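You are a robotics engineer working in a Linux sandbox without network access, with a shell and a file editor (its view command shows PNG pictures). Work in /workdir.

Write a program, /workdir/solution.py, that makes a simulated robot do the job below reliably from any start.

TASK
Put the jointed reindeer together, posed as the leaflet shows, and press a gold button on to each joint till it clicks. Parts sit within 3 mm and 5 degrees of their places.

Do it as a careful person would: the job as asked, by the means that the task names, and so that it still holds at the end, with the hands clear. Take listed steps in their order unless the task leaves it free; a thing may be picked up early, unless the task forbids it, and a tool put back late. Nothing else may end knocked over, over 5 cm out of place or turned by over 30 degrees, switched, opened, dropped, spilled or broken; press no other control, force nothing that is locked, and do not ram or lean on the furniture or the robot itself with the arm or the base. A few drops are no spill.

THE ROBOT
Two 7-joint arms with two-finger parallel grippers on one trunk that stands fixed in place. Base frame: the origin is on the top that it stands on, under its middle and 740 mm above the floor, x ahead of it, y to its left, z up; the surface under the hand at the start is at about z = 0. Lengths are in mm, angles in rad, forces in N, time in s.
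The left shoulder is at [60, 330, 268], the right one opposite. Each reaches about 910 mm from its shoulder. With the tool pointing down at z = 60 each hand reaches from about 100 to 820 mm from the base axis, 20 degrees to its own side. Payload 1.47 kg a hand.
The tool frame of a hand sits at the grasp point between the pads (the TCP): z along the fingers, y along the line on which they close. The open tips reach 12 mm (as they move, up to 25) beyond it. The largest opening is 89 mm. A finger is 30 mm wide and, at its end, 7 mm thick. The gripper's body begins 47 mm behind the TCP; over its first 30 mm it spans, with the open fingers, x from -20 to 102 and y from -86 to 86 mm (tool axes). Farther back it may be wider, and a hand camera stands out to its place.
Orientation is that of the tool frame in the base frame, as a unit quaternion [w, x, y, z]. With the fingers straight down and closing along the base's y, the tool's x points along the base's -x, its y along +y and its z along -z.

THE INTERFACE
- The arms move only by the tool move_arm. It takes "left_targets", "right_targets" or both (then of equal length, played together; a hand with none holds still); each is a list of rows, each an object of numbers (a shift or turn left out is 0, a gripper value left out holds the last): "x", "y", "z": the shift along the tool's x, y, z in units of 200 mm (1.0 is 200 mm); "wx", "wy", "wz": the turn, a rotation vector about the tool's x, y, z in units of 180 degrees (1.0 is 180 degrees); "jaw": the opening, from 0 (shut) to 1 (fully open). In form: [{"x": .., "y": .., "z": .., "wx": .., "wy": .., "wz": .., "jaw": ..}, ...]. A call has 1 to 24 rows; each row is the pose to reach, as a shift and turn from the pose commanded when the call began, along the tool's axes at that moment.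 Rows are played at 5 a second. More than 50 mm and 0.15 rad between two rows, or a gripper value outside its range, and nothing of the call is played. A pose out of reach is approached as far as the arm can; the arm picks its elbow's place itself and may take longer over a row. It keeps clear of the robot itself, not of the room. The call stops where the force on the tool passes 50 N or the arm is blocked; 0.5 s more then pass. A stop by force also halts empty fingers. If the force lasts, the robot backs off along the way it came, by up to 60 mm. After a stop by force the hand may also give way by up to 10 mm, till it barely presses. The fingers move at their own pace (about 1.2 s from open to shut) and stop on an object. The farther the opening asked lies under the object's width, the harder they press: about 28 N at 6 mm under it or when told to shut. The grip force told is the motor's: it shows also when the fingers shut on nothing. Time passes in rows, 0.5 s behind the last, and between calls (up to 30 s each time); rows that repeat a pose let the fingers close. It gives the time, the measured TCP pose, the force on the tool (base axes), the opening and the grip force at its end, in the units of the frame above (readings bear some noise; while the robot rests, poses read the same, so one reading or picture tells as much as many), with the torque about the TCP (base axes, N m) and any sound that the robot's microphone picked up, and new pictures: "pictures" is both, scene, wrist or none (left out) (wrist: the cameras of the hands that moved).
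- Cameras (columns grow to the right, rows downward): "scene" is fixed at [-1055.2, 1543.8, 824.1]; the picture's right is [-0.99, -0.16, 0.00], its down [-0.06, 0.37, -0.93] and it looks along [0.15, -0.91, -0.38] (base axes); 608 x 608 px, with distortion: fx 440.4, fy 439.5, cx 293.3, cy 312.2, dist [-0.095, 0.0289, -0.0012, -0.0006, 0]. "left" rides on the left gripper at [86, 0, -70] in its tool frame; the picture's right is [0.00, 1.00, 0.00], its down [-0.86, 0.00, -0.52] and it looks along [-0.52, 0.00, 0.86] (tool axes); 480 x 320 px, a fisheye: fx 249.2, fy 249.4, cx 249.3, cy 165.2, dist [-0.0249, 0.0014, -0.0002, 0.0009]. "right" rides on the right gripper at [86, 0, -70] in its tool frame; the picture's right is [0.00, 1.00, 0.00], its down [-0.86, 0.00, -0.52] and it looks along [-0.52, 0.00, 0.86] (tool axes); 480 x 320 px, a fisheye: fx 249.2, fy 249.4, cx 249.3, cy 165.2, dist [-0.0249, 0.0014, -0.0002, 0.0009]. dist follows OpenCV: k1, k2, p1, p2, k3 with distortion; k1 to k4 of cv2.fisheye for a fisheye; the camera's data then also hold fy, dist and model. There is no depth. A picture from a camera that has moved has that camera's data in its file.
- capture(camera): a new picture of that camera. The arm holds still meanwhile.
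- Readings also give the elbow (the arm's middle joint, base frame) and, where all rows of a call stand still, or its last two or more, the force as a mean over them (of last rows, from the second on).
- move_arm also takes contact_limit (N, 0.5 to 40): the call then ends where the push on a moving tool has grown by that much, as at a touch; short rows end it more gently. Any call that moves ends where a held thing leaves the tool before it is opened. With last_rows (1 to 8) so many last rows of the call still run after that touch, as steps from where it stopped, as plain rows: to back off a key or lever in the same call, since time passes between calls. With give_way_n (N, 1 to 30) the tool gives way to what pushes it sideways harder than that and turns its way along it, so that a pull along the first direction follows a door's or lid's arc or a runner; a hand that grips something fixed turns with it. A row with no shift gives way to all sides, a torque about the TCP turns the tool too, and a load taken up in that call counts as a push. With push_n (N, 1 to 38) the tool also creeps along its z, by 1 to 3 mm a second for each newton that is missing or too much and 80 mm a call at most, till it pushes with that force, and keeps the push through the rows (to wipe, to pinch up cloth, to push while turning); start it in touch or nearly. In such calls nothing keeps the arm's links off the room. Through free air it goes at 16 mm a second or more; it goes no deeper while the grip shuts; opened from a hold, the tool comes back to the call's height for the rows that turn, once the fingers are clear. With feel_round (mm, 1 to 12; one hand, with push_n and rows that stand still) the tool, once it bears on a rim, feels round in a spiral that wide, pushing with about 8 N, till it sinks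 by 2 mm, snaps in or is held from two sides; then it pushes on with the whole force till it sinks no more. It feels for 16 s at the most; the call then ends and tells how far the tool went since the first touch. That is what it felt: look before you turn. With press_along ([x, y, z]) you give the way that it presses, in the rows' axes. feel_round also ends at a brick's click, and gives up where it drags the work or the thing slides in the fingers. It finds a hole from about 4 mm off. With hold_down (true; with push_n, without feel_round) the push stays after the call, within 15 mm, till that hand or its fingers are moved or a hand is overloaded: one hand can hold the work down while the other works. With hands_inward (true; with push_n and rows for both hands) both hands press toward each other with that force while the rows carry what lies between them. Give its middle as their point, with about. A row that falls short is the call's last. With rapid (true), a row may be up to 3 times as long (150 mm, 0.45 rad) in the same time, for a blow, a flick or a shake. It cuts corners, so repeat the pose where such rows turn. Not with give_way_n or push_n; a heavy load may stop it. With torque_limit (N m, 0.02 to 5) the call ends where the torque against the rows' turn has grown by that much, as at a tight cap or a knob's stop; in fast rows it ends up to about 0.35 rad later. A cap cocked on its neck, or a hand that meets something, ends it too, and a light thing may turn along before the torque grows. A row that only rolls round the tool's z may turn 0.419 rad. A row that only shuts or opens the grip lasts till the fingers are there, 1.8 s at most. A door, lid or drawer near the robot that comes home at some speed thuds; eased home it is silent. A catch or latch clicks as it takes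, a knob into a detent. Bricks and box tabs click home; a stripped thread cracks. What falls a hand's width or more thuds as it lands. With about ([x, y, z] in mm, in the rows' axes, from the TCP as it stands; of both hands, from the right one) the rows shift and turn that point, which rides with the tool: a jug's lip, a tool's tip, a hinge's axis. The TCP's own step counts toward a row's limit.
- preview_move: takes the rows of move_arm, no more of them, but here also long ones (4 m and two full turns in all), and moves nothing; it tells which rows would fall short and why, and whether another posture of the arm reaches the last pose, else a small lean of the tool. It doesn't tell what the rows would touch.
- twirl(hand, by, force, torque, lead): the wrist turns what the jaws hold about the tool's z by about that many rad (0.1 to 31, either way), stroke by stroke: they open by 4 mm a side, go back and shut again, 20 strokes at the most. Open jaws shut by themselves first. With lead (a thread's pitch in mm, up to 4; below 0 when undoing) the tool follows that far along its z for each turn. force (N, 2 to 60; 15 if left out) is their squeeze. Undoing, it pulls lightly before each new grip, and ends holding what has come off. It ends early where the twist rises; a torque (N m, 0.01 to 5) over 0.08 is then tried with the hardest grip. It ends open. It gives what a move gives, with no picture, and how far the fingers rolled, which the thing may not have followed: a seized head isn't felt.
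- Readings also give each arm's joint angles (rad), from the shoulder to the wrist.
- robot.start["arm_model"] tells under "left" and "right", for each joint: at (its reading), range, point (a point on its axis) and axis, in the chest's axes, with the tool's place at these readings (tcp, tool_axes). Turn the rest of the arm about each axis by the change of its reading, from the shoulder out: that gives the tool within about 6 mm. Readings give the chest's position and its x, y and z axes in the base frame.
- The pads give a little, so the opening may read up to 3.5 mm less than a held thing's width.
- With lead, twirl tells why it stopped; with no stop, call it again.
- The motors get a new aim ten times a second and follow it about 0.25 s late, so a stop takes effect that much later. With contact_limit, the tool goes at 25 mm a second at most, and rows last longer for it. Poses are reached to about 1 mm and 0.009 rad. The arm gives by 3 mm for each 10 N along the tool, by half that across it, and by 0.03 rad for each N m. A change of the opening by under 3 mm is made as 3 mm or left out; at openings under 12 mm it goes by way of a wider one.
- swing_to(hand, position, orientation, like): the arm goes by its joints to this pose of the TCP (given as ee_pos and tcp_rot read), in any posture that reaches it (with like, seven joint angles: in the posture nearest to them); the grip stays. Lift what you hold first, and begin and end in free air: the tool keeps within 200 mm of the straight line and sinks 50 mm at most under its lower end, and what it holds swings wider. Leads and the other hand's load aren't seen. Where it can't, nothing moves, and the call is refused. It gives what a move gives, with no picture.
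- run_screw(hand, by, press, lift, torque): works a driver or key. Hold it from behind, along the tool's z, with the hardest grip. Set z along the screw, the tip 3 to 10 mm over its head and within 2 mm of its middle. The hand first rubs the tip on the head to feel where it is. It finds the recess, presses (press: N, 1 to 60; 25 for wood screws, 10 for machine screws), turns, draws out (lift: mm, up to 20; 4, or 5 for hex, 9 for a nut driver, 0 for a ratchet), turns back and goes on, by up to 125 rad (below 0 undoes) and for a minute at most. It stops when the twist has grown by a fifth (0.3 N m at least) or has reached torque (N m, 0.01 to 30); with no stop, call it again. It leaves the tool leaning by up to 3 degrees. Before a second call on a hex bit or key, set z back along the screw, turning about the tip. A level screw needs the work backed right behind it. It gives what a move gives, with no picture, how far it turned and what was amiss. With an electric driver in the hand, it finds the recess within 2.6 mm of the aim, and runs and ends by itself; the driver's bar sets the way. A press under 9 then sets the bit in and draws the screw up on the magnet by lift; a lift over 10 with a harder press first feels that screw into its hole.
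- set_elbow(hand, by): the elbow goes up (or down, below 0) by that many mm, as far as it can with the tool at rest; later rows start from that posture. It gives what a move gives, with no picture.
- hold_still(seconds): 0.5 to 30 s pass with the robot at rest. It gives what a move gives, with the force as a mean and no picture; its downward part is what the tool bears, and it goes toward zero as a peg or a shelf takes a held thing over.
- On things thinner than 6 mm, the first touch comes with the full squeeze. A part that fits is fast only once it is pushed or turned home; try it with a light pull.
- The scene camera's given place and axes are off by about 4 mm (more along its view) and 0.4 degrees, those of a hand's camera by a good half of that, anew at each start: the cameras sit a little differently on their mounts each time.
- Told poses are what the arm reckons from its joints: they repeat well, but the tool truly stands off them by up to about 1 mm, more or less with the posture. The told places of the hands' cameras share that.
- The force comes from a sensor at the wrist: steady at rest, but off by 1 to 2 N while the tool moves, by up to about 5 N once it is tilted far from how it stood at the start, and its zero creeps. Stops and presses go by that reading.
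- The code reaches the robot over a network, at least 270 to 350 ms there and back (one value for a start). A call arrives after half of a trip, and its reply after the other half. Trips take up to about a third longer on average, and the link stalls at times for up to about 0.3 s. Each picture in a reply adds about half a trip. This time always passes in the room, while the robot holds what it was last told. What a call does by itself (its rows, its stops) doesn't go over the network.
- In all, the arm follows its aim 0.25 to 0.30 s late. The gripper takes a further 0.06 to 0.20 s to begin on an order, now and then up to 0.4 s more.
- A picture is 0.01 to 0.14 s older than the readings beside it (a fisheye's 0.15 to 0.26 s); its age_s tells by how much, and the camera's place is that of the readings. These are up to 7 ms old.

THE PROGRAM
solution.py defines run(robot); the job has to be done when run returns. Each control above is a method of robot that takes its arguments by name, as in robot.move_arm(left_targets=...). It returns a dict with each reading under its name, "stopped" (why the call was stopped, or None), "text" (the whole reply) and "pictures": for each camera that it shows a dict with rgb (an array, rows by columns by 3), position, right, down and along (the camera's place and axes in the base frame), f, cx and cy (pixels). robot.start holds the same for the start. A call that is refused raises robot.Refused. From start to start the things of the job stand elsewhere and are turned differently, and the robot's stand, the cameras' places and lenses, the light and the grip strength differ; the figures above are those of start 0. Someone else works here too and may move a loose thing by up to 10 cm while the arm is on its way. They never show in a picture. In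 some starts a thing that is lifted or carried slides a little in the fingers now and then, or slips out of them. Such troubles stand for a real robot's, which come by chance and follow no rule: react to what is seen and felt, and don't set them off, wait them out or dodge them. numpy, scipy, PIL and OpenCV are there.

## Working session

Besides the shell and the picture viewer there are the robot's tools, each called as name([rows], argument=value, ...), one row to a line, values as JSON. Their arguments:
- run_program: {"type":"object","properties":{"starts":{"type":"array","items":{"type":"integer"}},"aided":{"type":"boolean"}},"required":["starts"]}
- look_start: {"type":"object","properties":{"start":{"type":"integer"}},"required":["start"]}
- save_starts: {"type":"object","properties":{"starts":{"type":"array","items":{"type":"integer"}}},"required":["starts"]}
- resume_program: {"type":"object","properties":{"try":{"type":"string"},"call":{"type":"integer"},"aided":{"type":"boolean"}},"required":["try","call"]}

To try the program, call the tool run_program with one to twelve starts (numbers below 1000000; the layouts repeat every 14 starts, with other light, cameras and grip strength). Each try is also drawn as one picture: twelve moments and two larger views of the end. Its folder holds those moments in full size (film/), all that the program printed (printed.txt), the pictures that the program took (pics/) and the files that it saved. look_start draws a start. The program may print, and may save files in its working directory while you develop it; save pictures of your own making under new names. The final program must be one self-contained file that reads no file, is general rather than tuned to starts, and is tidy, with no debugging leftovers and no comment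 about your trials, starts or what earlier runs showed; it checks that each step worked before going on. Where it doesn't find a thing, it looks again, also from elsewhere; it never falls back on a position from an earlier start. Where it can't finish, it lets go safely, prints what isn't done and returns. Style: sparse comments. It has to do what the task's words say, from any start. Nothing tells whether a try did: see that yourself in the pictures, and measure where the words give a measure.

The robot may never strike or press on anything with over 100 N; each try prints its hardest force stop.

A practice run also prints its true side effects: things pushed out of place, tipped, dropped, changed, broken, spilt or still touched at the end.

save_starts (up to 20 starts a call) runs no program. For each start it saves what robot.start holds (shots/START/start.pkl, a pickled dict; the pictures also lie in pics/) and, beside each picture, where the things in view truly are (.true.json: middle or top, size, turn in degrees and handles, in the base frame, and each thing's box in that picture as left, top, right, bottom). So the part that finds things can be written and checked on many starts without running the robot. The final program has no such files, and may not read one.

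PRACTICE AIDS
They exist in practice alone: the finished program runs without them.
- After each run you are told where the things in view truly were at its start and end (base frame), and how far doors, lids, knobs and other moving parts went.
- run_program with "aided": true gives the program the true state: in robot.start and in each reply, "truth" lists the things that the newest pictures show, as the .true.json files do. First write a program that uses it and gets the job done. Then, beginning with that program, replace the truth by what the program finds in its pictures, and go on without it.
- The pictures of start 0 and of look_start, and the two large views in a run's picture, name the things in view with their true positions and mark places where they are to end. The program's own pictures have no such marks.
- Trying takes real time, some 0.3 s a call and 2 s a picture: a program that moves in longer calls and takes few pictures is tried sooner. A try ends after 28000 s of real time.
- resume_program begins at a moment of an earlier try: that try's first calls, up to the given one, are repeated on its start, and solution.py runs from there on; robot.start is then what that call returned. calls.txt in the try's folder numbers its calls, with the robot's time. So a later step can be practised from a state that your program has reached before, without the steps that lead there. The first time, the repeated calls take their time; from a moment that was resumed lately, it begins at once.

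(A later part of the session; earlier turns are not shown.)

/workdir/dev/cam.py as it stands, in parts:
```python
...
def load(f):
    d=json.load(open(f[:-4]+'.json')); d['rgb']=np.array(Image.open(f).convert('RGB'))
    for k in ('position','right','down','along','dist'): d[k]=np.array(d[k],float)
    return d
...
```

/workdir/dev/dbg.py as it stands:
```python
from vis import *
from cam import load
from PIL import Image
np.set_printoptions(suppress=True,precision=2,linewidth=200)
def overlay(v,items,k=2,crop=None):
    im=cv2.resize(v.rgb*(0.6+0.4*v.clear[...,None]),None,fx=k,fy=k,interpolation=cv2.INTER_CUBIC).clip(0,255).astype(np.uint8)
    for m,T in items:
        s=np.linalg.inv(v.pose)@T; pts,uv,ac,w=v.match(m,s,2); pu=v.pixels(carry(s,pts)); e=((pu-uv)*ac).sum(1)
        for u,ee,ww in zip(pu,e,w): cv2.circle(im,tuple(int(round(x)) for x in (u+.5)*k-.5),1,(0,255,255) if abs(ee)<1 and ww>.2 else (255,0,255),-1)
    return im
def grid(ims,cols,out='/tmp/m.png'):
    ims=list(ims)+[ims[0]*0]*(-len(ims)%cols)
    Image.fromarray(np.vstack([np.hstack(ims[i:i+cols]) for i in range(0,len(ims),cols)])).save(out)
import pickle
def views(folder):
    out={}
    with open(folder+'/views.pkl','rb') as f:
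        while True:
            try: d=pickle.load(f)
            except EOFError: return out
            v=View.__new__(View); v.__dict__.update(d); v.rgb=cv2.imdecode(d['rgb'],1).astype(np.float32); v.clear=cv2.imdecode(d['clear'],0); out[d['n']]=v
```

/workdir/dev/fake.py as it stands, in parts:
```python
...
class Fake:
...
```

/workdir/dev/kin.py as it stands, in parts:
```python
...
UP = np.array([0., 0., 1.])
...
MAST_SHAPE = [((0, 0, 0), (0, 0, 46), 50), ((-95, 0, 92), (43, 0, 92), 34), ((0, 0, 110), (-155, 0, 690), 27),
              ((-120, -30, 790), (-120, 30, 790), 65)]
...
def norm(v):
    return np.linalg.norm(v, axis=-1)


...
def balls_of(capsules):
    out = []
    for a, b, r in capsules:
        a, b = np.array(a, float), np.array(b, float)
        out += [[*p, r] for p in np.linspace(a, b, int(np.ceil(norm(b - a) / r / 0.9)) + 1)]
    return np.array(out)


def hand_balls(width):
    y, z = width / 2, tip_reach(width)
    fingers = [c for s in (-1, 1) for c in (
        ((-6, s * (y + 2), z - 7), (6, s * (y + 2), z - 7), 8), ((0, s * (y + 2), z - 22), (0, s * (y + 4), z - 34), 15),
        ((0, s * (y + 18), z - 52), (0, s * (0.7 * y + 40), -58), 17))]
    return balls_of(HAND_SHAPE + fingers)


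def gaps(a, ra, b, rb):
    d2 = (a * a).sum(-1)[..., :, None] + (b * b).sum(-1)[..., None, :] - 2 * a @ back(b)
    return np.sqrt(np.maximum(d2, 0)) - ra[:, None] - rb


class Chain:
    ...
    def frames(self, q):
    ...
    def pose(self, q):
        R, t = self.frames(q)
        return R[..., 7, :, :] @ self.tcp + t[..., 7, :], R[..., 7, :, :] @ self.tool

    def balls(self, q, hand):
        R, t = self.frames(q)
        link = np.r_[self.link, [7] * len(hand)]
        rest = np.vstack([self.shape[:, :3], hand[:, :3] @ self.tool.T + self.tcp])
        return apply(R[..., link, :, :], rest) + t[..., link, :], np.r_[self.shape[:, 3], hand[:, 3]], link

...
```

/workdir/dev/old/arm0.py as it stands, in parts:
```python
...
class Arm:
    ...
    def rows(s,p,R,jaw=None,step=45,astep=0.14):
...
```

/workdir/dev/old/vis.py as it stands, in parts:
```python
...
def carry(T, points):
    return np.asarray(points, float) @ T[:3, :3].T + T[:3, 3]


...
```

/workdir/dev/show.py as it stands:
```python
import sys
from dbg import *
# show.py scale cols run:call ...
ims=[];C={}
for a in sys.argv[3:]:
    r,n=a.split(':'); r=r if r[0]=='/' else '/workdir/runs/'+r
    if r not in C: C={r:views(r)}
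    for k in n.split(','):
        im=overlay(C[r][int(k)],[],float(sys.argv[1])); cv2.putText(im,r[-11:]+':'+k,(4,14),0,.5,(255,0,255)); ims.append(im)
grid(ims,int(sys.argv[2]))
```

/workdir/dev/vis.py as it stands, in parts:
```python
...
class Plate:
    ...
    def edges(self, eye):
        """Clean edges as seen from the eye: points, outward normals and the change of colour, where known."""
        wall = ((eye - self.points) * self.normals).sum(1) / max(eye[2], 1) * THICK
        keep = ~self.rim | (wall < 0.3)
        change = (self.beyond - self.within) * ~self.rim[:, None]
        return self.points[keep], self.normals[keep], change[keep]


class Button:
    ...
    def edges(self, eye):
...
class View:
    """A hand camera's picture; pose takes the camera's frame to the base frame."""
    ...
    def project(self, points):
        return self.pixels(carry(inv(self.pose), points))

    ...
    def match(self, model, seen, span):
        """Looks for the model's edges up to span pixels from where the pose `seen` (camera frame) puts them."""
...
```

```bash
cd /workdir/runs; grep -h " swing " 01[3-9]*/log.txt 02*/log.txt | wc -l; grep " swing " 01[3-9]*/log.txt 02*/log.txt | awk '{for(i=1;i<=NF;i++) if($i=="dq" && $(i+1)>0.35) print}' | cut -c1-175; grep -h REFUSED 02*/log.txt | wc -l
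```

```text
3577
016_start3/log.txt: 110  471 right swing [ 372. -787.  428.] [ 0.73 -1.46 -1.24  1.82  2.9  -0.34  2.01] dq 3.85 clr 98 time: 798.0
019_start6/log.txt:  57  140 left swing [-12. -40. 618.] [ 2.59 -1.22 -0.58  2.51  0.17  0.15  1.99] dq 0.73 clr 48 time: 872.3
019_start6/log.txt:  74  181 left swing [-412.   37.  706.] [ 0.64 -1.3   0.72  1.78 -1.16 -0.37 -1.74] dq 0.78 clr 77 time: 960.4
019_start6/log.txt: 102  286 left swing [ 44. 386. 955.] [ 1.32 -0.93  0.44  1.66  1.06 -1.06 -1.82] dq 0.63 clr 80 time: 1162.4
019_start6/log.txt: 118  313 left swing [-114.  208.  696.] [ 0.4  -1.39  0.65  1.41 -0.39  1.82  0.65] dq 0.62 clr 82 time: 1223.6
019_start6/log.txt: 150  392 left swing [258. 198. 508.] [ 0.16 -1.19  0.58  2.29 -0.37  1.4   1.48] dq 0.86 clr 72 time: 1390.2
020_start6/log.txt:  23    0 left swing [ 72. 175. 514.] [ 0.59 -1.39  0.72  2.15 -0.32  1.75  0.87] dq 0.65 clr 44 time: 61.5
020_start6/log.txt:  38    0 right swing [ 148. -261.  548.] [ 0.38 -1.34  0.39  2.11 -0.33  1.75 -0.15] dq 0.54 clr -12 time: 367.4
020_start6/log.txt:  39    0 right swing [  23. -170.  578.] [ 0.75 -1.41  0.76  2.1  -0.49  1.63  0.39] dq 1.75 clr 43 time: 370.6
020_start6/log.txt:  70    0 right swing [-273.  225.  402.] [-0.17 -1.7   1.08  1.04  0.3   1.4  -2.6 ] dq 2.62 clr 12 time: 447.8
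020_start6/log.txt: 150    0 right swing [189.   0. 644.] [ 2.95 -1.28 -0.52  1.55 -0.58  1.59  2.73] dq 0.97 clr 68 time: 596.9
021_start6/log.txt:  58  163 left swing [-139.  286.  856.] [ 0.57 -1.68  0.25  2.04  2.43  0.24  1.07] dq 1.83 clr 99 time: 1375.5
022_start5/log.txt:  65  344 right swing [316.  73. 733.] [ 2.41 -0.96 -0.89  1.74  0.48  0.6  -0.78] dq 0.52 clr 65 time: 622.8
022_start8/log.txt:  27   45 right swing [220.  -2.  62.] [ 1.55 -0.03 -0.43  2.62 -0.02  0.54 -2.53] dq 0.47 clr 58 time: 108.1
025_start12/log.txt:  47  215 right swing [ 461. -110.  545.] [-0.44 -0.99  0.64  2.41 -1.17  0.01 -0.24] dq 0.38 clr 103 time: 400.8
025_start7/log.txt:  64  374 right swing [ -79. -294.  875.] [ 0.24 -1.28 -0.32  1.66 -1.72 -0.88  0.21] dq 0.7 clr 81 time: 643.4
025_start7/log.txt:  87  469 right swing [ -30. -172.  117.] [-0.69  0.45  2.89  2.78  2.95 -0.68 -1.24] dq 0.4 clr 22 time: 813.1
025_start8/log.txt:  25   46 right swing [221.  -2.  62.] [ 1.55 -0.03 -0.44  2.62 -0.02  0.54 -2.53] dq 0.49 clr 63 time: 109.7
025_start8/log.txt:  67  371 left swing [413.  79. 579.] [ 2.5  -1.49 -0.43  2.08 -1.55  1.62  2.59] dq 0.89 clr -2 time: 680.8
027_start11/log.txt:  38  148 right swing [  87. -401.  922.] [ 0.72 -1.38 -0.14  1.95  2.08  0.37 -2.08] dq 2.17 clr 62 time: 274.6
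027_start20/log.txt:  91  506 left swing [ 77. 232. 768.] [ 2.34 -1.09  0.04  1.48 -0.42  1.64 -0.34] dq 1.58 clr 14 time: 919.1
027_start22/log.txt:  22   45 right swing [221.  -2.  62.] [ 1.59 -0.03 -0.48  2.62 -0.02  0.54 -2.53] dq 0.51 clr 63 time: 101.6
027_start22/log.txt:  94  328 right swing [   8. -134.  650.] [ 2.63 -1.3  -0.19  3.    0.27 -1.14  0.25] dq 0.82 clr -4 time: 627.3 / the right upper arm leant on something, 
027_start22/log.txt:  97  336 right swing [ 94.   2. 980.] [ 1.36 -0.32  0.12  1.61  0.13 -0.73  0.61] dq 2.04 clr 89 time: 646.3 / hardest press of base, trunk or arm so far:
027_start22/log.txt: 110  352 right swing [-251. -181.  546.] [ 2.45 -1.03  0.    2.41  0.67  0.84  1.17] dq 3.56 clr 44 time: 687.3 / hardest press of base, trunk or arm so f
027_start22/log.txt: 152  537 left swing [414. 283. 860.] [ 2.61 -1.48 -0.7   1.73 -1.35 -0.57  1.57] dq 1.8 clr 66 time: 1020.6 / hardest press of base, trunk or arm so far: 
027_start9/log.txt:  33  101 right swing [ 275. -123.  552.] [ 1.27 -1.51 -0.54  2.8   1.74  0.41 -1.71] dq 0.42 clr 65 time: 210.2
94
```

```bash
cd /workdir; awk '($2>=576 && $2<=600)' runs/027_start22/log.txt | grep -v seen | cut -c6-125; grep -E "^(424|428|433|542|546|551|576|583|586|590|592|593) snap" runs/027_start22/truth.txt | grep -v " 13.0\]\| 5.0\]" | cut -c1-80;  python3 dev/show.py 1 3 027_start22:418,424,534,542,576,586
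```

```text
 576 look
 576 ## pick button [ 0.24  0.11 -0.  ] yaw -0.0 tilt [ 0. -0.] 0.99 [ 0.    0.   19.16] yaw 90.3 tilt [0. 0.]
 577 left move [258.9  66.5  39.5] err [-0.3 -0.1 -0.4] f [-0.6  0.9 -0.1] w 27.2 clr 57 time: 1088.6 / hardest press of
 578 left move [258.9  66.5  27.5] err [-0.3  0.1 -0.2] f [-0.5  1.   0. ] w 27.2 clr 57 time: 1090.5 / hardest press of
 579 left move [258.9  66.5  27.6] err [-0.2  0.  -0.1] f [-0.5  1.   0. ] w 27.2 clr 57 time: 1091.5 / hardest press of
 580 left move [258.9  66.5  27.6] err [-0.2  0.  -0.2] f [-0.6  0.9 -0.1] w 14.0 clr 57 time: 1093.4 / hardest press of
 581 left move [258.9  66.5  49.6] err [-0.3  0.  -0. ] f [-0.5  0.8 -0.3] w 14.0 clr 59 time: 1094.8 / hardest press of
 582 left move [258.6  66.4  61.8] err [-0.2  0.3 -0.7] f [-0.9  0.8 -0.3] w 14.0 clr 61 time: 1095.9 / hardest press of
 583 look
 583 ## held [ 0.2   0.91 -0.  ] yaw 0.0 tilt [ 0. -0.] 0.7
 583 plans [(1.8, 7), (1.8, 7), (2.6, 7), (2.7, 7)]
 584 left swing [185.   3.  63.] [ 0.19 -0.14  1.05  2.67  0.24  0.55 -0.01] dq 0.05 clr 50 time: 1100.0 / hardest press
 585 left move [184.6   3.4  49.4] err [0.2 0.3 0.1] f [-0.6  0.7  0. ] w 14.0 clr 48 time: 1101.3 / hardest press of ba
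 586 look
 586 ## held [ 0.08  0.36 -0.  ] yaw -0.0 tilt [-0.  0.] 0.62
 586 ## body [211.75  -8.4    4.  ] yaw -62.6 tilt [ 0. -0.] 0.98
 587 left move [185.    4.1  42.9] err [0.  0.4 0.1] f [-0.6  0.9  0. ] w 14.0 clr 46 time: 1103.1 / hardest press of ba
 588 left move [185.    3.8  41.4] err [ 0.  -0.7  0.1] f [-0.4  0.6 -0.2] w 14.0 clr 47 time: 1104.1 / hardest press of
 589 left move [185.    3.8  38.4] err [ 0.  -0.3 -0.1] f [-0.6  0.7 -0.1] w 14.0 clr 46 time: 1107.8 / hardest press of
 590 left move [185.    3.8  35.7] err [ 0.  -0.3  0.1] f [-0.8  0.9  0.5] w 14.0 clr 45 time: 1109.1 / hardest press of
 590 ## thread 0 0 0.4 [ 0.01 -0.56]
 591 left move [185.    3.8  32.2] err [ 0.5 -1.1  3. ] f [-1.2  4.4 10.6] w 13.6 clr 46 time: 1110.5 / hardest press of
 591 ## push [ 0.9  -0.67 -0.2 ] [-1.2  4.4 10.6] False
 592 left move [185.    3.8  30.2] err [ 0.2 -2.1  2.9] f [-6.  13.3 36. ] w 13.6 clr 44 time: 1111.8 / hardest press of
 592 ## push [ 0.6  -1.67 -2.3 ] [-6.  13.3 36. ] False
 593 left move [185.    3.8  33.6] err [ 0.1 -1.5  0.7] f [ 0.3 -0.5  2.2] w 13.6 clr 44 time: 1112.8 / hardest press of
 593 ## TROUBLE the button did not click
 594 left move [185.    3.8  33.6] err [ 0.4 -0.7  0.5] f [0.3 0.2 3.6] w 13.6 clr 45 time: 1114.3 / hardest press of ba
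 595 left move [185.    3.8  53.6] err [-0.1  0.   0.1] f [-0.5  0.7 -0.3] w 13.6 clr 50 time: 1115.8 / hardest press of
 596 left move [185.    3.8  63.4] err [ 0.4 -0.3 -0.1] f [-0.7  0.8  0. ] w 13.6 clr 52 time: 1117.4 / hardest press of
 596 plans [(4.0, 7), (4.0, 8), (4.2, 9), (4.2, 3)]
 597 left swing [260.  65.  63.] [-0.04 -0.23  1.02  2.72  0.37  0.57 -0.39] dq 0.04 clr 57 time: 1118.9 / hardest press
 598 left move [259.7  65.3  49.7] err [ 0.2 -0.3 -0.2] f [-0.8  0.6 -0.1] w 13.6 clr 54 time: 1120.1 / hardest press of
 599 left move [259.7  65.3  27.7] err [-0.2 -0.3  0.3] f [-0.6  0.8 -0.1] w 13.6 clr 51 time: 1122.6 / hardest press of
 600 left move [259.7  65.3  27.7] err [-0.3 -0.3  0.1] f [-0.6  0.8 -0.2] w 20.8 clr 51 time: 1124.1 / hardest press of
424 snap button [258.0, -51.0, 31.0] -86.0 [14.0, 14.0, 10.0]
428 snap button [256.0, -50.0, 18.0] -86.0 [14.0, 14.0, 10.0]
433 snap button [258.0, -46.0, 17.0] -80.0 [14.0, 14.0, 10.0]
542 snap button [185.0, 0.0, 31.0] 25.0 [14.0, 14.0, 10.0]
546 snap button [186.0, -1.0, 18.0] 25.0 [14.0, 14.0, 10.0]
551 snap button [187.0, -4.0, 17.0] 19.0 [14.0, 14.0, 10.0]
583 snap button [258.0, 69.0, 40.0] -55.0 [14.0, 14.0, 10.0]
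586 snap button [186.0, 1.0, 28.0] 155.0 [14.0, 14.0, 10.0]
590 snap button [186.0, 1.0, 15.0] 155.0 [14.0, 14.0, 10.0]
593 snap button [186.0, 1.0, 15.0] 150.0 [14.0, 14.0, 10.0]
```

View /tmp/m.png

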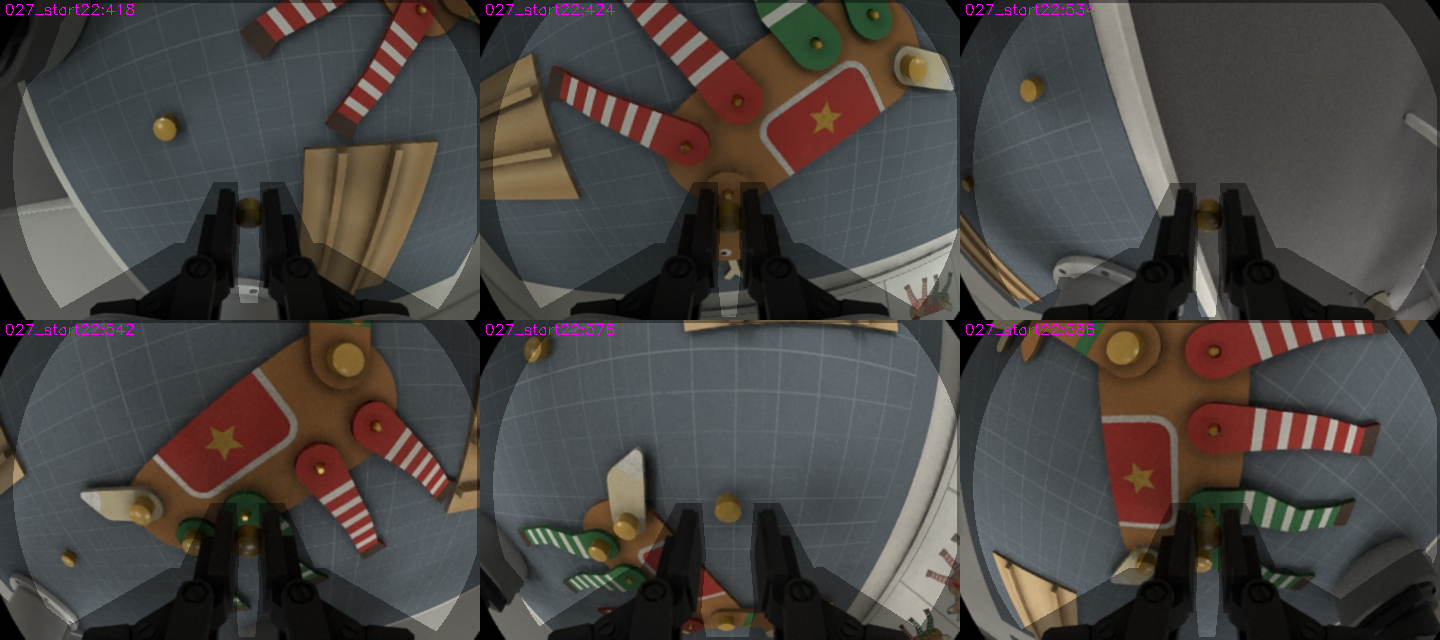

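```bash
cd /workdir; cat dev/dbg.py dev/show.py; cat > /tmp/hb.py <<'EOF'
import sys,re,glob,pickle; sys.path.insert(0,'/workdir/dev')
from vis import *
import builtins
def views(r):
    out={}
    with open('/workdir/runs/%s/views.pkl'%r,'rb') as f:
        while True:
            try: d=pickle.load(f)
            except EOFError: break
            out[d['n']]=d
    return out
def mk(d):
    v=View.__new__(View); v.__dict__.update(d); v.rgb=cv2.imdecode(d['rgb'],-1).astype(np.float32); v.clear=cv2.imdecode(d['clear'],-1); return v
if __name__=='__main__':
  D=[]
  for p in sorted(glob.glob('/workdir/runs/0[123]*/truth.txt')):
    r=p.split('/')[-2]
    if int(r[:3])<14: continue
    T={}
    for l in open(p):
        k=re.match(r'(\d+) snap button (\[.*?\])',l)
        if k: T.setdefault(int(k.group(1)),[]).append(eval(k.group(2)))
    try: V=views(r)
    except Exception: continue
    for n,d in V.items():
        for c in T.get(n,[]):
            t=carry(inv(d['tool']),c)
            if n and norm(t-(0,0,22))<7 and d['tool'][2,2]<-.99: D.append((r,n,t,d))
  pickle.dump(D,open('/tmp/hb.pkl','wb')); print(len(D))
  a=np.array([x[2] for x in D]); m=np.median(a,0); print(m)
  for r,n,t,d in D:
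    if norm(t-m)>1.7: print(r,n,(t-m).round(1))
EOF
python3 /tmp/hb.py
```

```text
from vis import *
from cam import load
from PIL import Image
np.set_printoptions(suppress=True,precision=2,linewidth=200)
def overlay(v,items,k=2,crop=None):
    im=cv2.resize(v.rgb*(0.6+0.4*v.clear[...,None]),None,fx=k,fy=k,interpolation=cv2.INTER_CUBIC).clip(0,255).astype(np.uint8)
    for m,T in items:
        s=np.linalg.inv(v.pose)@T; pts,uv,ac,w=v.match(m,s,2); pu=v.pixels(carry(s,pts)); e=((pu-uv)*ac).sum(1)
        for u,ee,ww in zip(pu,e,w): cv2.circle(im,tuple(int(round(x)) for x in (u+.5)*k-.5),1,(0,255,255) if abs(ee)<1 and ww>.2 else (255,0,255),-1)
    return im
def grid(ims,cols,out='/tmp/m.png'):
    ims=list(ims)+[ims[0]*0]*(-len(ims)%cols)
    Image.fromarray(np.vstack([np.hstack(ims[i:i+cols]) for i in range(0,len(ims),cols)])).save(out)
import pickle
def views(folder):
    out={}
    with open(folder+'/views.pkl','rb') as f:
        while True:
            try: d=pickle.load(f)
            except EOFError: return out
            v=View.__new__(View); v.__dict__.update(d); v.rgb=cv2.imdecode(d['rgb'],1).astype(np.float32); v.clear=cv2.imdecode(d['clear'],0); out[d['n']]=v
import sys
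from dbg import *
# show.py scale cols run:call ...
ims=[];C={}
for a in sys.argv[3:]:
    r,n=a.split(':'); r=r if r[0]=='/' else '/workdir/runs/'+r
    if r not in C: C={r:views(r)}
    for k in n.split(','):
        im=overlay(C[r][int(k)],[],float(sys.argv[1])); cv2.putText(im,r[-11:]+':'+k,(4,14),0,.5,(255,0,255)); ims.append(im)
grid(ims,int(sys.argv[2]))
198
[-0.06464139 -0.05277613 22.70051527]
021_start6 154 [1.5 1.5 0.3]
021_start6 172 [ 2.1  0.4 -0.5]
022_start0 315 [-1.4 -0.1 -1.2]
025_start8 561 [-1.2 -0.2  1.2]
027_start13 486 [ 2.  -0.1 -0.2]
027_start22 424 [ 0.4 -0.3 -3.4]
027_start22 542 [-0.5 -0.1 -4.4]
027_start22 583 [ 2.4 -0.4 -1.6]
027_start22 586 [ 3.   0.4 -1.2]
```

```bash
cd /workdir; cat > /tmp/hb2.py <<'EOF'
import sys; sys.path.insert(0,'/tmp')
from hb import *
from dbg import grid
D=pickle.load(open('/tmp/hb.pkl','rb'))
sel=[x for x in D if (x[0],x[1]) in [('027_start22',n) for n in (418,424,534,542,583,586)]]+[x for x in D if x[0]=='027_start13'][-2:]+[x for x in D if x[0]=='027_start11'][:4]+D[10:100:15]
ims=[]
for r,n,t,d in sel:
    v=mk(d); c=v.project(carry(v.tool,(0,0,22))).round().astype(int)
    im=v.rgb[c[1]-36:c[1]+34,c[0]-22:c[0]+22]; im=(cv2.resize(im,None,fx=5.5,fy=5.5,interpolation=cv2.INTER_CUBIC)*1.9).clip(0,255).astype(np.uint8)
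    cv2.putText(im,r[4:]+':'+str(n),(2,12),0,.45,(255,0,255)); ims.append(im)
grid(ims,6)
EOF
python3 /tmp/hb2.py
```

```text
(no output)
```

View /tmp/m.png

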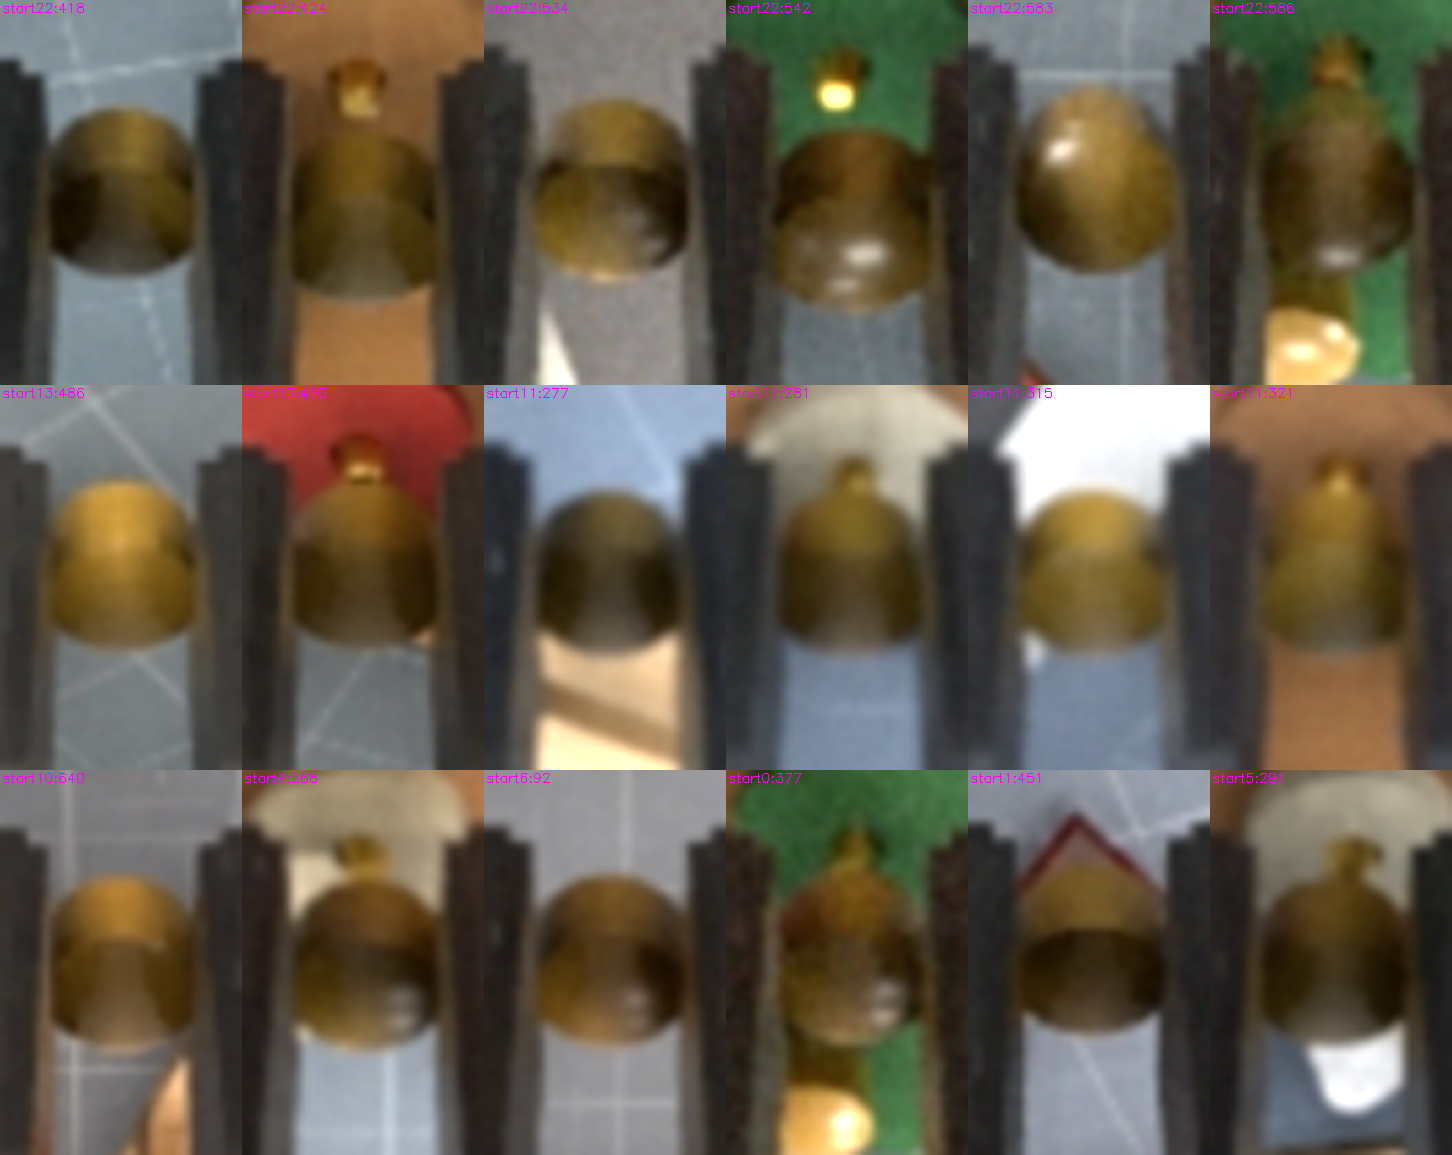

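```bash
cd /workdir; cat > /tmp/sw.py <<'EOF'
import sys,re,glob; sys.path.insert(0,'/workdir/dev')
from fake import *
np.set_printoptions(suppress=True,precision=2,linewidth=200)
C=Fake(10).C; rows=[]
arr=lambda s: np.array(s.split(),float)
lo=int(sys.argv[1]) if len(sys.argv)>1 else 14
for p in sorted(glob.glob('/workdir/runs/*/log.txt')):
    r=p.split('/')[-2]
    if int(r[:3])<lo: continue
    prev={}
    for l in open(p):
        k=re.search(r'(\d+) (left|right) swing \[(.*?)\] \[(.*?)\] dq ([\d.]+) clr (-?\d+)',l)
        if k:
            s=k.group(2); q=arr(k.group(4)); dq=float(k.group(5)); rows.append((r,int(k.group(1)),s,prev.get(s),q,dq)); prev[s]=q if dq<.15 else None; continue
        k=re.search(r'(\d+) REFUSED (left|right) \S+ \[(.*?)\] \[(.*?)\]',l)
        if k: rows.append((r,int(k.group(1)),k.group(2),arr(k.group(3)),arr(k.group(4)),-1)); prev[k.group(2)]=arr(k.group(3))
out=[]
for r,n,s,a,q,dq in rows:
    ch=C[s]; R,t=ch.frames(q); e=R[3]@ch.points[3]+t[3]
    if a is None: b=sk=h=np.nan
    else:
        P=ch.pose(np.linspace(a,q,20))[0]; u=P[-1]-P[0]; f=np.clip((P-P[0])@u/max(u@u,1e-6),0,1); b=norm(P-P[0]-f[:,None]*u).max(); sk=min(P[0,2],P[-1,2])-P[:,2].min(); h=np.abs(q-a)[:6].max()
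    w=R[4]@ch.points[4]+t[4]; ax=(w-ch.shoulder)/norm(w-ch.shoulder); v=e-ch.shoulder; v-=ax*(v@ax); up=UP-ax*ax[2]; sw=np.arccos(v@up/norm(v)/norm(up))
    out.append((dq,b,sk,h,e[2],q[1],sw,e[1]*np.sign(ch.shoulder[1])))
    if dq>.35: print(r,n,s[0],q,'dq',dq,'bulge %.0f sink %.0f hop %.2f'%(b,sk,h),'elbow',e.round(),'swivel %.1f'%sw)
o=np.array(out); pickle.dump((rows,o),open('/tmp/sw.pkl','wb'))
def tab(name,col,edges):
    print(name)
    for a,b in zip(edges,edges[1:]):
        m=(o[:,col]>=a)&(o[:,col]<b); d=o[m,0]
        if m.any(): print('  %5.1f..%5.1f n %4d refused %3d drift>.15 %3d >.35 %2d >1 %2d'%(a,b,m.sum(),(d<0).sum(),(d>.15).sum(),(d>.35).sum(),(d>1).sum()))
tab('elbow z',4,[0,300,350,400,440,480,520,600]); tab('q2',5,[-3,-1.4,-1.2,-1,-.8,-.5,0,.5,1,3]); tab('bulge',1,[0,20,50,100,150,999]); tab('sink',2,[0,10,30,50,999]); tab('hop',3,[0,.25,.5,.75,1.1,9]); tab('swivel',6,[0,.5,1,1.5,2,2.5,3.2]); tab('elbow y',7,[0,100,150,200,300,400,500,700])
EOF
python3 /tmp/sw.py
```

```text
016_start3 471 r [ 0.73 -1.46 -1.24  1.82  2.9  -0.34  2.01] dq 3.85 bulge 71 sink 0 hop 0.53 elbow [-122. -560.  317.] swivel 1.7
019_start6 140 l [ 2.59 -1.22 -0.58  2.51  0.17  0.15  1.99] dq 0.73 bulge 16 sink 0 hop 0.91 elbow [297. 442. 410.] swivel 1.2
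019_start6 181 l [ 0.64 -1.3   0.72  1.78 -1.16 -0.37 -1.74] dq 0.78 bulge 56 sink 0 hop 0.66 elbow [-178.  465.  384.] swivel 1.9
019_start6 286 l [ 1.32 -0.93  0.44  1.66  1.06 -1.06 -1.82] dq 0.63 bulge 35 sink 0 hop 0.46 elbow [-13. 524. 481.] swivel 1.6
019_start6 313 l [ 0.4  -1.39  0.65  1.41 -0.39  1.82  0.65] dq 0.62 bulge 38 sink 0 hop 0.57 elbow [-211.  410.  362.] swivel 2.2
019_start6 392 l [ 0.16 -1.19  0.58  2.29 -0.37  1.4   1.48] dq 0.86 bulge 53 sink 0 hop 0.64 elbow [-197.  342.  418.] swivel 1.4
020_start6 0 l [ 0.59 -1.39  0.72  2.15 -0.32  1.75  0.87] dq 0.65 bulge 54 sink 0 hop 0.93 elbow [-193.  458.  360.] swivel 1.8
020_start6 0 r [ 0.38 -1.34  0.39  2.11 -0.33  1.75 -0.15] dq 0.54 bulge 34 sink 0 hop 0.55 elbow [-202. -413.  382.] swivel 2.0
020_start6 0 r [ 0.75 -1.41  0.76  2.1  -0.49  1.63  0.39] dq 1.75 bulge nan sink nan hop nan elbow [-172. -496.  353.] swivel 1.8
020_start6 0 r [-0.17 -1.7   1.08  1.04  0.3   1.4  -2.6 ] dq 2.62 bulge 12 sink 2 hop 0.80 elbow [-222. -235.  255.] swivel 2.1
020_start6 0 r [ 2.95 -1.28 -0.52  1.55 -0.58  1.59  2.73] dq 0.97 bulge 46 sink 0 hop 0.84 elbow [ 328. -355.  396.] swivel 2.2
021_start6 163 l [ 0.57 -1.68  0.25  2.04  2.43  0.24  1.07] dq 1.83 bulge 34 sink 0 hop 0.73 elbow [-197.  479.  287.] swivel 2.7
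022_start5 344 r [ 2.41 -0.96 -0.89  1.74  0.48  0.6  -0.78] dq 0.52 bulge 37 sink 0 hop 0.52 elbow [ 252. -447.  463.] swivel 1.4
022_start8 45 r [ 1.55 -0.03 -0.43  2.62 -0.02  0.54 -2.53] dq 0.47 bulge 1 sink 0 hop 0.49 elbow [  83. -291.  562.] swivel 0.0
025_start12 215 r [-0.44 -0.99  0.64  2.41 -1.17  0.01 -0.24] dq 0.38 bulge 47 sink 0 hop 0.72 elbow [-127. -207.  464.] swivel 0.9
025_start7 374 r [ 0.24 -1.28 -0.32  1.66 -1.72 -0.88  0.21] dq 0.7 bulge 94 sink 0 hop 0.85 elbow [-195. -409.  400.] swivel 2.5
025_start7 469 r [-0.69  0.45  2.89  2.78  2.95 -0.68 -1.24] dq 0.4 bulge nan sink nan hop nan elbow [ 131. -372.  554.] swivel 0.1
025_start8 46 r [ 1.55 -0.03 -0.44  2.62 -0.02  0.54 -2.53] dq 0.49 bulge 1 sink 0 hop 0.50 elbow [  83. -292.  562.] swivel 0.0
025_start8 371 l [ 2.5  -1.49 -0.43  2.08 -1.55  1.62  2.59] dq 0.89 bulge 48 sink 0 hop 0.66 elbow [304. 485. 339.] swivel 2.2
027_start11 148 r [ 0.72 -1.38 -0.14  1.95  2.08  0.37 -2.08] dq 2.17 bulge 241 sink 0 hop 0.86 elbow [-144. -519.  375.] swivel 2.8
027_start20 506 l [ 2.34 -1.09  0.04  1.48 -0.42  1.64 -0.34] dq 1.58 bulge 89 sink 0 hop 0.72 elbow [223. 501. 450.] swivel 3.0
027_start22 45 r [ 1.59 -0.03 -0.48  2.62 -0.02  0.54 -2.53] dq 0.51 bulge 1 sink 0 hop 0.51 elbow [  84. -292.  562.] swivel 0.0
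027_start22 328 r [ 2.63 -1.3  -0.19  3.    0.27 -1.14  0.25] dq 0.82 bulge 19 sink 0 hop 0.41 elbow [ 299. -453.  396.] swivel 0.4
027_start22 336 r [ 1.36 -0.32  0.12  1.61  0.13 -0.73  0.61] dq 2.04 bulge 51 sink 0 hop 0.79 elbow [  45. -370.  563.] swivel 0.1
027_start22 352 r [ 2.45 -1.03  0.    2.41  0.67  0.84  1.17] dq 3.56 bulge 98 sink 0 hop 0.71 elbow [ 233. -473.  464.] swivel 0.0
027_start22 537 l [ 2.61 -1.48 -0.7   1.73 -1.35 -0.57  1.57] dq 1.8 bulge 134 sink 0 hop 0.90 elbow [326. 447. 335.] swivel 2.1
027_start9 101 r [ 1.27 -1.51 -0.54  2.8   1.74  0.41 -1.71] dq 0.42 bulge 45 sink 0 hop 0.60 elbow [   0. -615.  331.] swivel 1.4
elbow z
    0.0..300.0 n   10 refused   2 drift>.15   2 >.35  2 >1  2
  300.0..350.0 n   14 refused   3 drift>.15   5 >.35  4 >1  2
  350.0..400.0 n   25 refused   2 drift>.15  10 >.35  9 >1  2
  400.0..440.0 n   33 refused   3 drift>.15   4 >.35  2 >1  0
  440.0..480.0 n  307 refused   4 drift>.15   5 >.35  4 >1  2
  480.0..520.0 n  665 refused  16 drift>.15   4 >.35  1 >1  0
  520.0..600.0 n 2496 refused  93 drift>.15  41 >.35  5 >1  1
q2
   -3.0.. -1.4 n   22 refused   5 drift>.15   8 >.35  7 >1  5
   -1.4.. -1.2 n   27 refused   2 drift>.15  11 >.35  9 >1  1
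   -1.2.. -1.0 n  102 refused   5 drift>.15   4 >.35  3 >1  2
   -1.0.. -0.8 n  334 refused   4 drift>.15   6 >.35  3 >1  0
   -0.8.. -0.5 n 1023 refused  19 drift>.15   1 >.35  0 >1  0
   -0.5..  0.0 n 1491 refused  76 drift>.15  26 >.35  4 >1  1
    0.0..  0.5 n  413 refused   8 drift>.15  15 >.35  1 >1  0
    0.5..  1.0 n  131 refused   3 drift>.15   0 >.35  0 >1  0
    1.0..  3.0 n    7 refused   1 drift>.15   0 >.35  0 >1  0
bulge
    0.0.. 20.0 n 2182 refused  60 drift>.15  36 >.35  6 >1  1
   20.0.. 50.0 n 1038 refused  51 drift>.15  17 >.35  9 >1  1
   50.0..100.0 n  181 refused   8 drift>.15   9 >.35  8 >1  4
  100.0..150.0 n   15 refused   4 drift>.15   1 >.35  1 >1  1
  150.0..999.0 n    6 refused   0 drift>.15   1 >.35  1 >1  1
sink
    0.0.. 10.0 n 3404 refused 123 drift>.15  64 >.35 25 >1  8
   10.0.. 30.0 n   16 refused   0 drift>.15   0 >.35  0 >1  0
   30.0.. 50.0 n    2 refused   0 drift>.15   0 >.35  0 >1  0
hop
    0.0..  0.2 n  410 refused   8 drift>.15   6 >.35  0 >1  0
    0.2..  0.5 n  706 refused  17 drift>.15  15 >.35  3 >1  0
    0.5..  0.8 n 1305 refused  33 drift>.15  23 >.35 14 >1  4
    0.8..  1.1 n  998 refused  65 drift>.15  20 >.35  8 >1  4
    1.1..  9.0 n    3 refused   0 drift>.15   0 >.35  0 >1  0
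swivel
    0.0..  0.5 n 2723 refused  92 drift>.15  45 >.35  7 >1  2
    0.5..  1.0 n  721 refused  23 drift>.15   2 >.35  1 >1  0
    1.0..  1.5 n   41 refused   0 drift>.15   5 >.35  4 >1  0
    1.5..  2.0 n   33 refused   5 drift>.15   8 >.35  5 >1  2
    2.0..  2.5 n   14 refused   0 drift>.15   7 >.35  7 >1  2
    2.5..  3.2 n   18 refused   3 drift>.15   4 >.35  3 >1  3
elbow y
    0.0..100.0 n    2 refused   0 drift>.15   0 >.35  0 >1  0
  100.0..150.0 n   33 refused   0 drift>.15   0 >.35  0 >1  0
  150.0..200.0 n  157 refused   2 drift>.15   0 >.35  0 >1  0
  200.0..300.0 n  631 refused  28 drift>.15  27 >.35  5 >1  1
  300.0..400.0 n 1348 refused  63 drift>.15  20 >.35  4 >1  1
  400.0..500.0 n 1191 refused  21 drift>.15  15 >.35 13 >1  4
  500.0..700.0 n  188 refused   9 drift>.15   9 >.35  5 >1  3
```

```bash
cd /workdir; cat > /tmp/sw2.py <<'EOF'
import sys; sys.path.insert(0,'/workdir/dev')
from fake import *
np.set_printoptions(suppress=True,precision=2,linewidth=200)
C=Fake(10).C; rows,o=pickle.load(open('/tmp/sw.pkl','rb')); hb=hand_balls(50); M=balls_of(MAST_SHAPE); F=[];Y=[];I=[]
names=['mastlo','mastmid','masttop','foot','self1','self2']
for (r,n,s,a,q,dq),oo in zip(rows,o):
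    if a is None or oo[6]>.9 or oo[4]<435: continue
    ch=C[s]; Q=np.linspace(a,q,12); c,rr,link=ch.balls(Q,hb); p=rr+np.minimum(.4*rr,13); f=[]; who=[]
    for sel,B in ((link>1,M[M[:,2]<150]),(link>1,M[(M[:,2]>=150)&(M[:,2]<720)]),(link>1,M[M[:,2]>=720]),(link>2,ch.foot)):
        g=gaps(c[:,sel],p[sel],B[:,:3],B[:,3]); f.append(g.min()); k=np.unravel_index(g.argmin(),g.shape); who.append((link[sel][k[1]],c[:,sel][k[0],k[1]].round()))
    for A,B in ((link>4,link<3),(link==7,(link==3)|(link==4))):
        g=gaps(c[:,A],p[A],c[:,B],rr[B]); f.append(g.min()); k=np.unravel_index(g.argmin(),g.shape); who.append((link[A][k[1]],link[B][k[2]]))
    F.append(f); Y.append(dq<0 or dq>1); I.append((r,n,dq,who))
F=np.array(F); Y=np.array(Y)
for j,nm in enumerate(names):
    m=F.argmin(1)==j; print(nm,' '.join('%d-%d:%d/%d'%(a,b,Y[k].sum(),k.sum()) for a,b in zip([-50,10,20,30,40,50,65,80],[10,20,30,40,50,65,80,999]) for k in [m&(F[:,j]>=a)&(F[:,j]<b)] if k.any()))
for f,y,i in list(zip(F,Y,I)):
    if y and (int(i[0][:3])>=27): print(i[0],i[1],i[2],f.round(),names[f.argmin()],*i[3][f.argmin()])
EOF
python3 /tmp/sw2.py
```

```text
mastlo 10-20:1/6 20-30:2/40 30-40:3/96 40-50:3/166 50-65:5/225 65-80:7/104 80-999:0/64
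mastmid 10-20:1/4 20-30:0/23 30-40:0/106 40-50:1/56 50-65:1/33 65-80:2/22 80-999:0/36
masttop 20-30:0/1 30-40:0/11 40-50:1/5 50-65:1/13 65-80:0/5 80-999:0/6
foot 20-30:0/2 30-40:0/4 40-50:0/14 50-65:0/54 65-80:1/67 80-999:2/577
self1 10-20:8/12 20-30:1/18 30-40:5/101 40-50:13/234 50-65:20/393 65-80:16/424 80-999:21/366
self2 30-40:0/1 80-999:0/10
027_start11 67 -1 [244. 219. 402.  94.  59. 222.] self1 5 1
027_start11 131 -1 [228. 202. 338. 101. 105. 209.] foot 3 [ -35. -441.  389.]
027_start12 128 -1 [175. 190. 366.  95.  67. 204.] self1 5 1
027_start12 160 -1 [173. 190. 327.  78.  49. 211.] self1 5 1
027_start12 216 -1 [147. 175. 283. 100.  85. 163.] self1 5 2
027_start12 217 -1 [164. 179. 283. 109. 101. 197.] self1 5 2
027_start12 219 -1 [ 96.  55. 203. 108. 117. 229.] mastmid 4 [ 44. -51. 465.]
027_start12 304 -1 [ 61.  99. 328.  90.  63. 214.] mastlo 7 [143. -30. 148.]
027_start12 403 -1 [101. 108. 313.  89.  61. 191.] self1 5 1
027_start12 444 -1 [ 77. 119. 277.  73.  78. 193.] foot 7 [ 121. -198.  120.]
027_start12 446 -1 [121. 140. 262. 112.  98. 221.] self1 5 2
027_start12 534 -1 [ 64.  96. 279. 107.  83. 220.] mastlo 7 [155. -23. 134.]
027_start13 93 -1 [230. 195. 305. 109. 106. 207.] self1 5 2
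027_start13 363 -1 [188. 129. 276. 110.  99. 174.] self1 5 2
027_start20 126 -1 [172. 158. 356.  72.  64. 179.] self1 6 1
027_start20 128 -1 [126. 162. 318. 102.  75. 218.] self1 5 1
027_start20 162 -1 [139. 134. 275.  71.  55. 195.] self1 5 1
027_start20 162 -1 [185. 150. 293.  71.  55. 195.] self1 5 1
027_start20 221 -1 [149. 187. 378. 107.  94. 197.] self1 5 2
027_start20 222 -1 [198. 202. 378. 108.  94. 210.] self1 5 2
027_start20 224 -1 [173. 210. 360. 109.  87. 223.] self1 5 2
027_start20 286 -1 [ 54. 106. 207.  75.  34. 175.] self1 6 2
027_start20 287 -1 [ 56. 108. 224. 111.  61. 208.] mastlo 7 [147. -37. 118.]
027_start20 289 -1 [ 92. 140. 263. 108.  80. 231.] self1 5 2
027_start20 433 -1 [ 45.  84. 283. 101.  78. 213.] mastlo 7 [126.  51. 124.]
027_start20 470 -1 [ 75.  88. 284. 111.  85. 218.] mastlo 7 [175. -38. 178.]
027_start22 95 -1 [224. 197. 231. 111.  76. 191.] self1 5 2
027_start22 127 -1 [152. 185. 234. 110.  39. 181.] self1 5 2
027_start22 128 -1 [152. 185. 227. 111.  51. 204.] self1 5 2
027_start22 297 -1 [ 49.  73. 230. 111.  46. 192.] self1 5 2
027_start22 336 2.04 [253. 153.  53. 110. 193.  81.] masttop 6 [ 44. -82. 807.]
027_start22 352 3.56 [102.  68. 123.  74.  57. 235.] self1 5 2
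027_start22 419 -1 [ 70. 115. 324. 108.  80. 214.] mastlo 7 [161. -35. 127.]
027_start22 672 -1 [109. 114. 270. 111.  89. 214.] self1 5 2
027_start9 85 -1 [162. 201. 345.  64.  37. 214.] self1 5 1
```

```bash
cd /workdir/runs; grep -h REFUSED 027_start{11,12,13,20}/log.txt | cut -c7-160; grep -i -h refus 027*/calls.txt | head -3
```

```text
 67 REFUSED right 36.0 [ 1.19 -0.81 -0.54  2.84  1.24  0.1  -0.33] [ 1.23 -1.08 -0.58  2.82  1.99 -0.14 -0.74] 22.7
131 REFUSED right 36.0 [ 0.89 -0.72 -0.27  2.57  1.45 -0.07 -1.16] [ 0.86 -0.88 -0.57  2.45  2.18 -0.34 -1.8 ] 20.5
168 REFUSED right 36.0 [ 1.7  -0.76 -0.45  1.63  1.03 -0.16  1.35] [ 1.78 -1.01 -0.35  1.01  1.74 -0.48  1.76] 19.8
169 REFUSED right 36.0 [ 1.76 -0.9  -0.39  1.33  1.34 -0.34  1.58] [ 1.78 -1.01 -0.35  1.01  1.74 -0.48  1.76] 19.8
128 REFUSED left 36.0 [ 2.06 -0.45 -1.12  2.79  1.74 -0.41 -1.35] [ 2.13 -0.39 -1.11  2.77  1.02 -0.11 -0.27] 22.0
160 REFUSED left 36.0 [ 1.76 -0.56 -0.92  2.86  1.74 -0.31 -0.91] [ 1.79 -0.28 -0.75  2.72  0.88  0.11  0.45] 20.4
216 REFUSED right 36.0 [ 2.35 -0.68 -1.38  2.73  2.16 -0.84  2.23] [ 2.33 -0.09 -1.22  2.48  1.41 -0.04  2.32] 21.2
217 REFUSED right 36.0 [ 2.37 -0.43 -1.32  2.6   1.76 -0.49  2.29] [ 2.33 -0.09 -1.22  2.48  1.41 -0.04  2.32] 21.2
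219 REFUSED right 36.0 [ 2.31 -0.08 -1.21  2.47  1.44 -0.02  2.28] [ 2.31  0.5  -1.07  2.23  0.65  0.77  2.41] 21.2
304 REFUSED left 36.0 [ 2.4  -0.38 -1.06  2.79  1.79 -0.27 -1.45] [ 2.26 -0.46 -1.08  2.82  0.93  0.07 -1.16] 14.0
403 REFUSED left 36.0 [ 1.89 -0.56 -0.38  2.82  1.96 -0.56  2.58] [ 1.83 -0.48 -0.44  2.84  1.19 -0.2   2.18] 13.6
444 REFUSED right 36.0 [ 1.85 -0.12 -0.81  2.69  2.97 -0.54  2.25] [ 1.86 -0.07 -0.76  2.64  2.   -0.17  2.25] 13.6
446 REFUSED right 36.0 [ 1.84 -0.06 -0.75  2.63  2.06 -0.16  2.18] [ 1.87 -0.01 -0.71  2.59  1.03  0.2   2.25] 13.6
534 REFUSED right 36.0 [ 1.91 -0.16 -0.53  2.75  1.86 -0.18 -1.81] [ 1.61 -0.12 -0.42  2.71  0.93  0.18 -1.4 ] 13.6
 93 REFUSED right 36.0 [ 1.78 -0.29 -0.67  2.56  0.64  0.09  0.52] [ 1.83 -0.48 -0.64  2.43  1.35 -0.36 -0.42] 22.3
363 REFUSED right 36.0 [ 2.13 -0.35 -0.97  2.62  0.76 -0.22  1.21] [ 2.18 -0.19 -0.91  2.45  1.79 -0.74  0.62] 14.0
126 REFUSED left 36.0 [ 2.18 -0.5  -1.19  2.81  2.37 -0.69 -1.35] [ 2.2  -0.36 -1.13  2.75  1.53 -0.28 -0.49] 20.4
128 REFUSED left 36.0 [ 2.09 -0.3  -1.04  2.76  1.55 -0.21 -0.49] [ 2.21 -0.23 -1.08  2.7   0.7   0.13  0.36] 20.4
162 REFUSED left 36.0 [ 1.26 -0.33 -0.14  2.9   2.   -0.51 -1.1 ] [ 1.34 -0.12 -0.12  2.7   1.    0.02  0.25] 19.9
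162 REFUSED left 36.0 [ 1.26 -0.33 -0.14  2.9   2.   -0.51 -1.1 ] [ 1.3  -0.23 -0.13  2.8   1.5  -0.24 -0.42] 19.9
221 REFUSED right 36.0 [ 2.15 -0.56 -1.15  2.59  2.28 -0.49  1.47] [ 2.03 -0.47 -1.06  2.66  1.38 -0.14  0.62] 28.3
222 REFUSED right 36.0 [ 2.1  -0.53 -1.11  2.62  1.83 -0.33  1.04] [ 2.03 -0.47 -1.06  2.66  1.38 -0.14  0.62] 28.3
224 REFUSED right 36.0 [ 2.03 -0.46 -1.05  2.65  1.4  -0.13  0.6 ] [ 1.92 -0.37 -0.97  2.72  0.5   0.21 -0.25] 28.3
286 REFUSED right 36.0 [-0.47 -0.53  1.29  2.75 -2.33 -0.73 -2.41] [-0.26 -0.01  1.25  2.54 -1.52  0.02 -2.42] 13.9
287 REFUSED right 36.0 [-0.37 -0.28  1.27  2.65 -1.91 -0.36 -2.44] [-0.26 -0.01  1.25  2.54 -1.52  0.02 -2.42] 13.9
289 REFUSED right 36.0 [-0.24 -0.02  1.22  2.54 -1.52  0.01 -2.43] [-0.05  0.5   1.21  2.32 -0.7   0.76 -2.43] 13.9
433 REFUSED left 36.0 [ 2.17 -0.21 -0.72  2.77  2.1  -0.29 -1.96] [ 1.98 -0.19 -0.63  2.76  1.35 -0.   -1.44] 13.9
470 REFUSED left 36.0 [ 2.33 -0.21 -0.91  2.73  1.78 -0.21 -0.84] [ 2.19 -0.13 -0.87  2.68  0.86  0.17  0.34] 13.7
```

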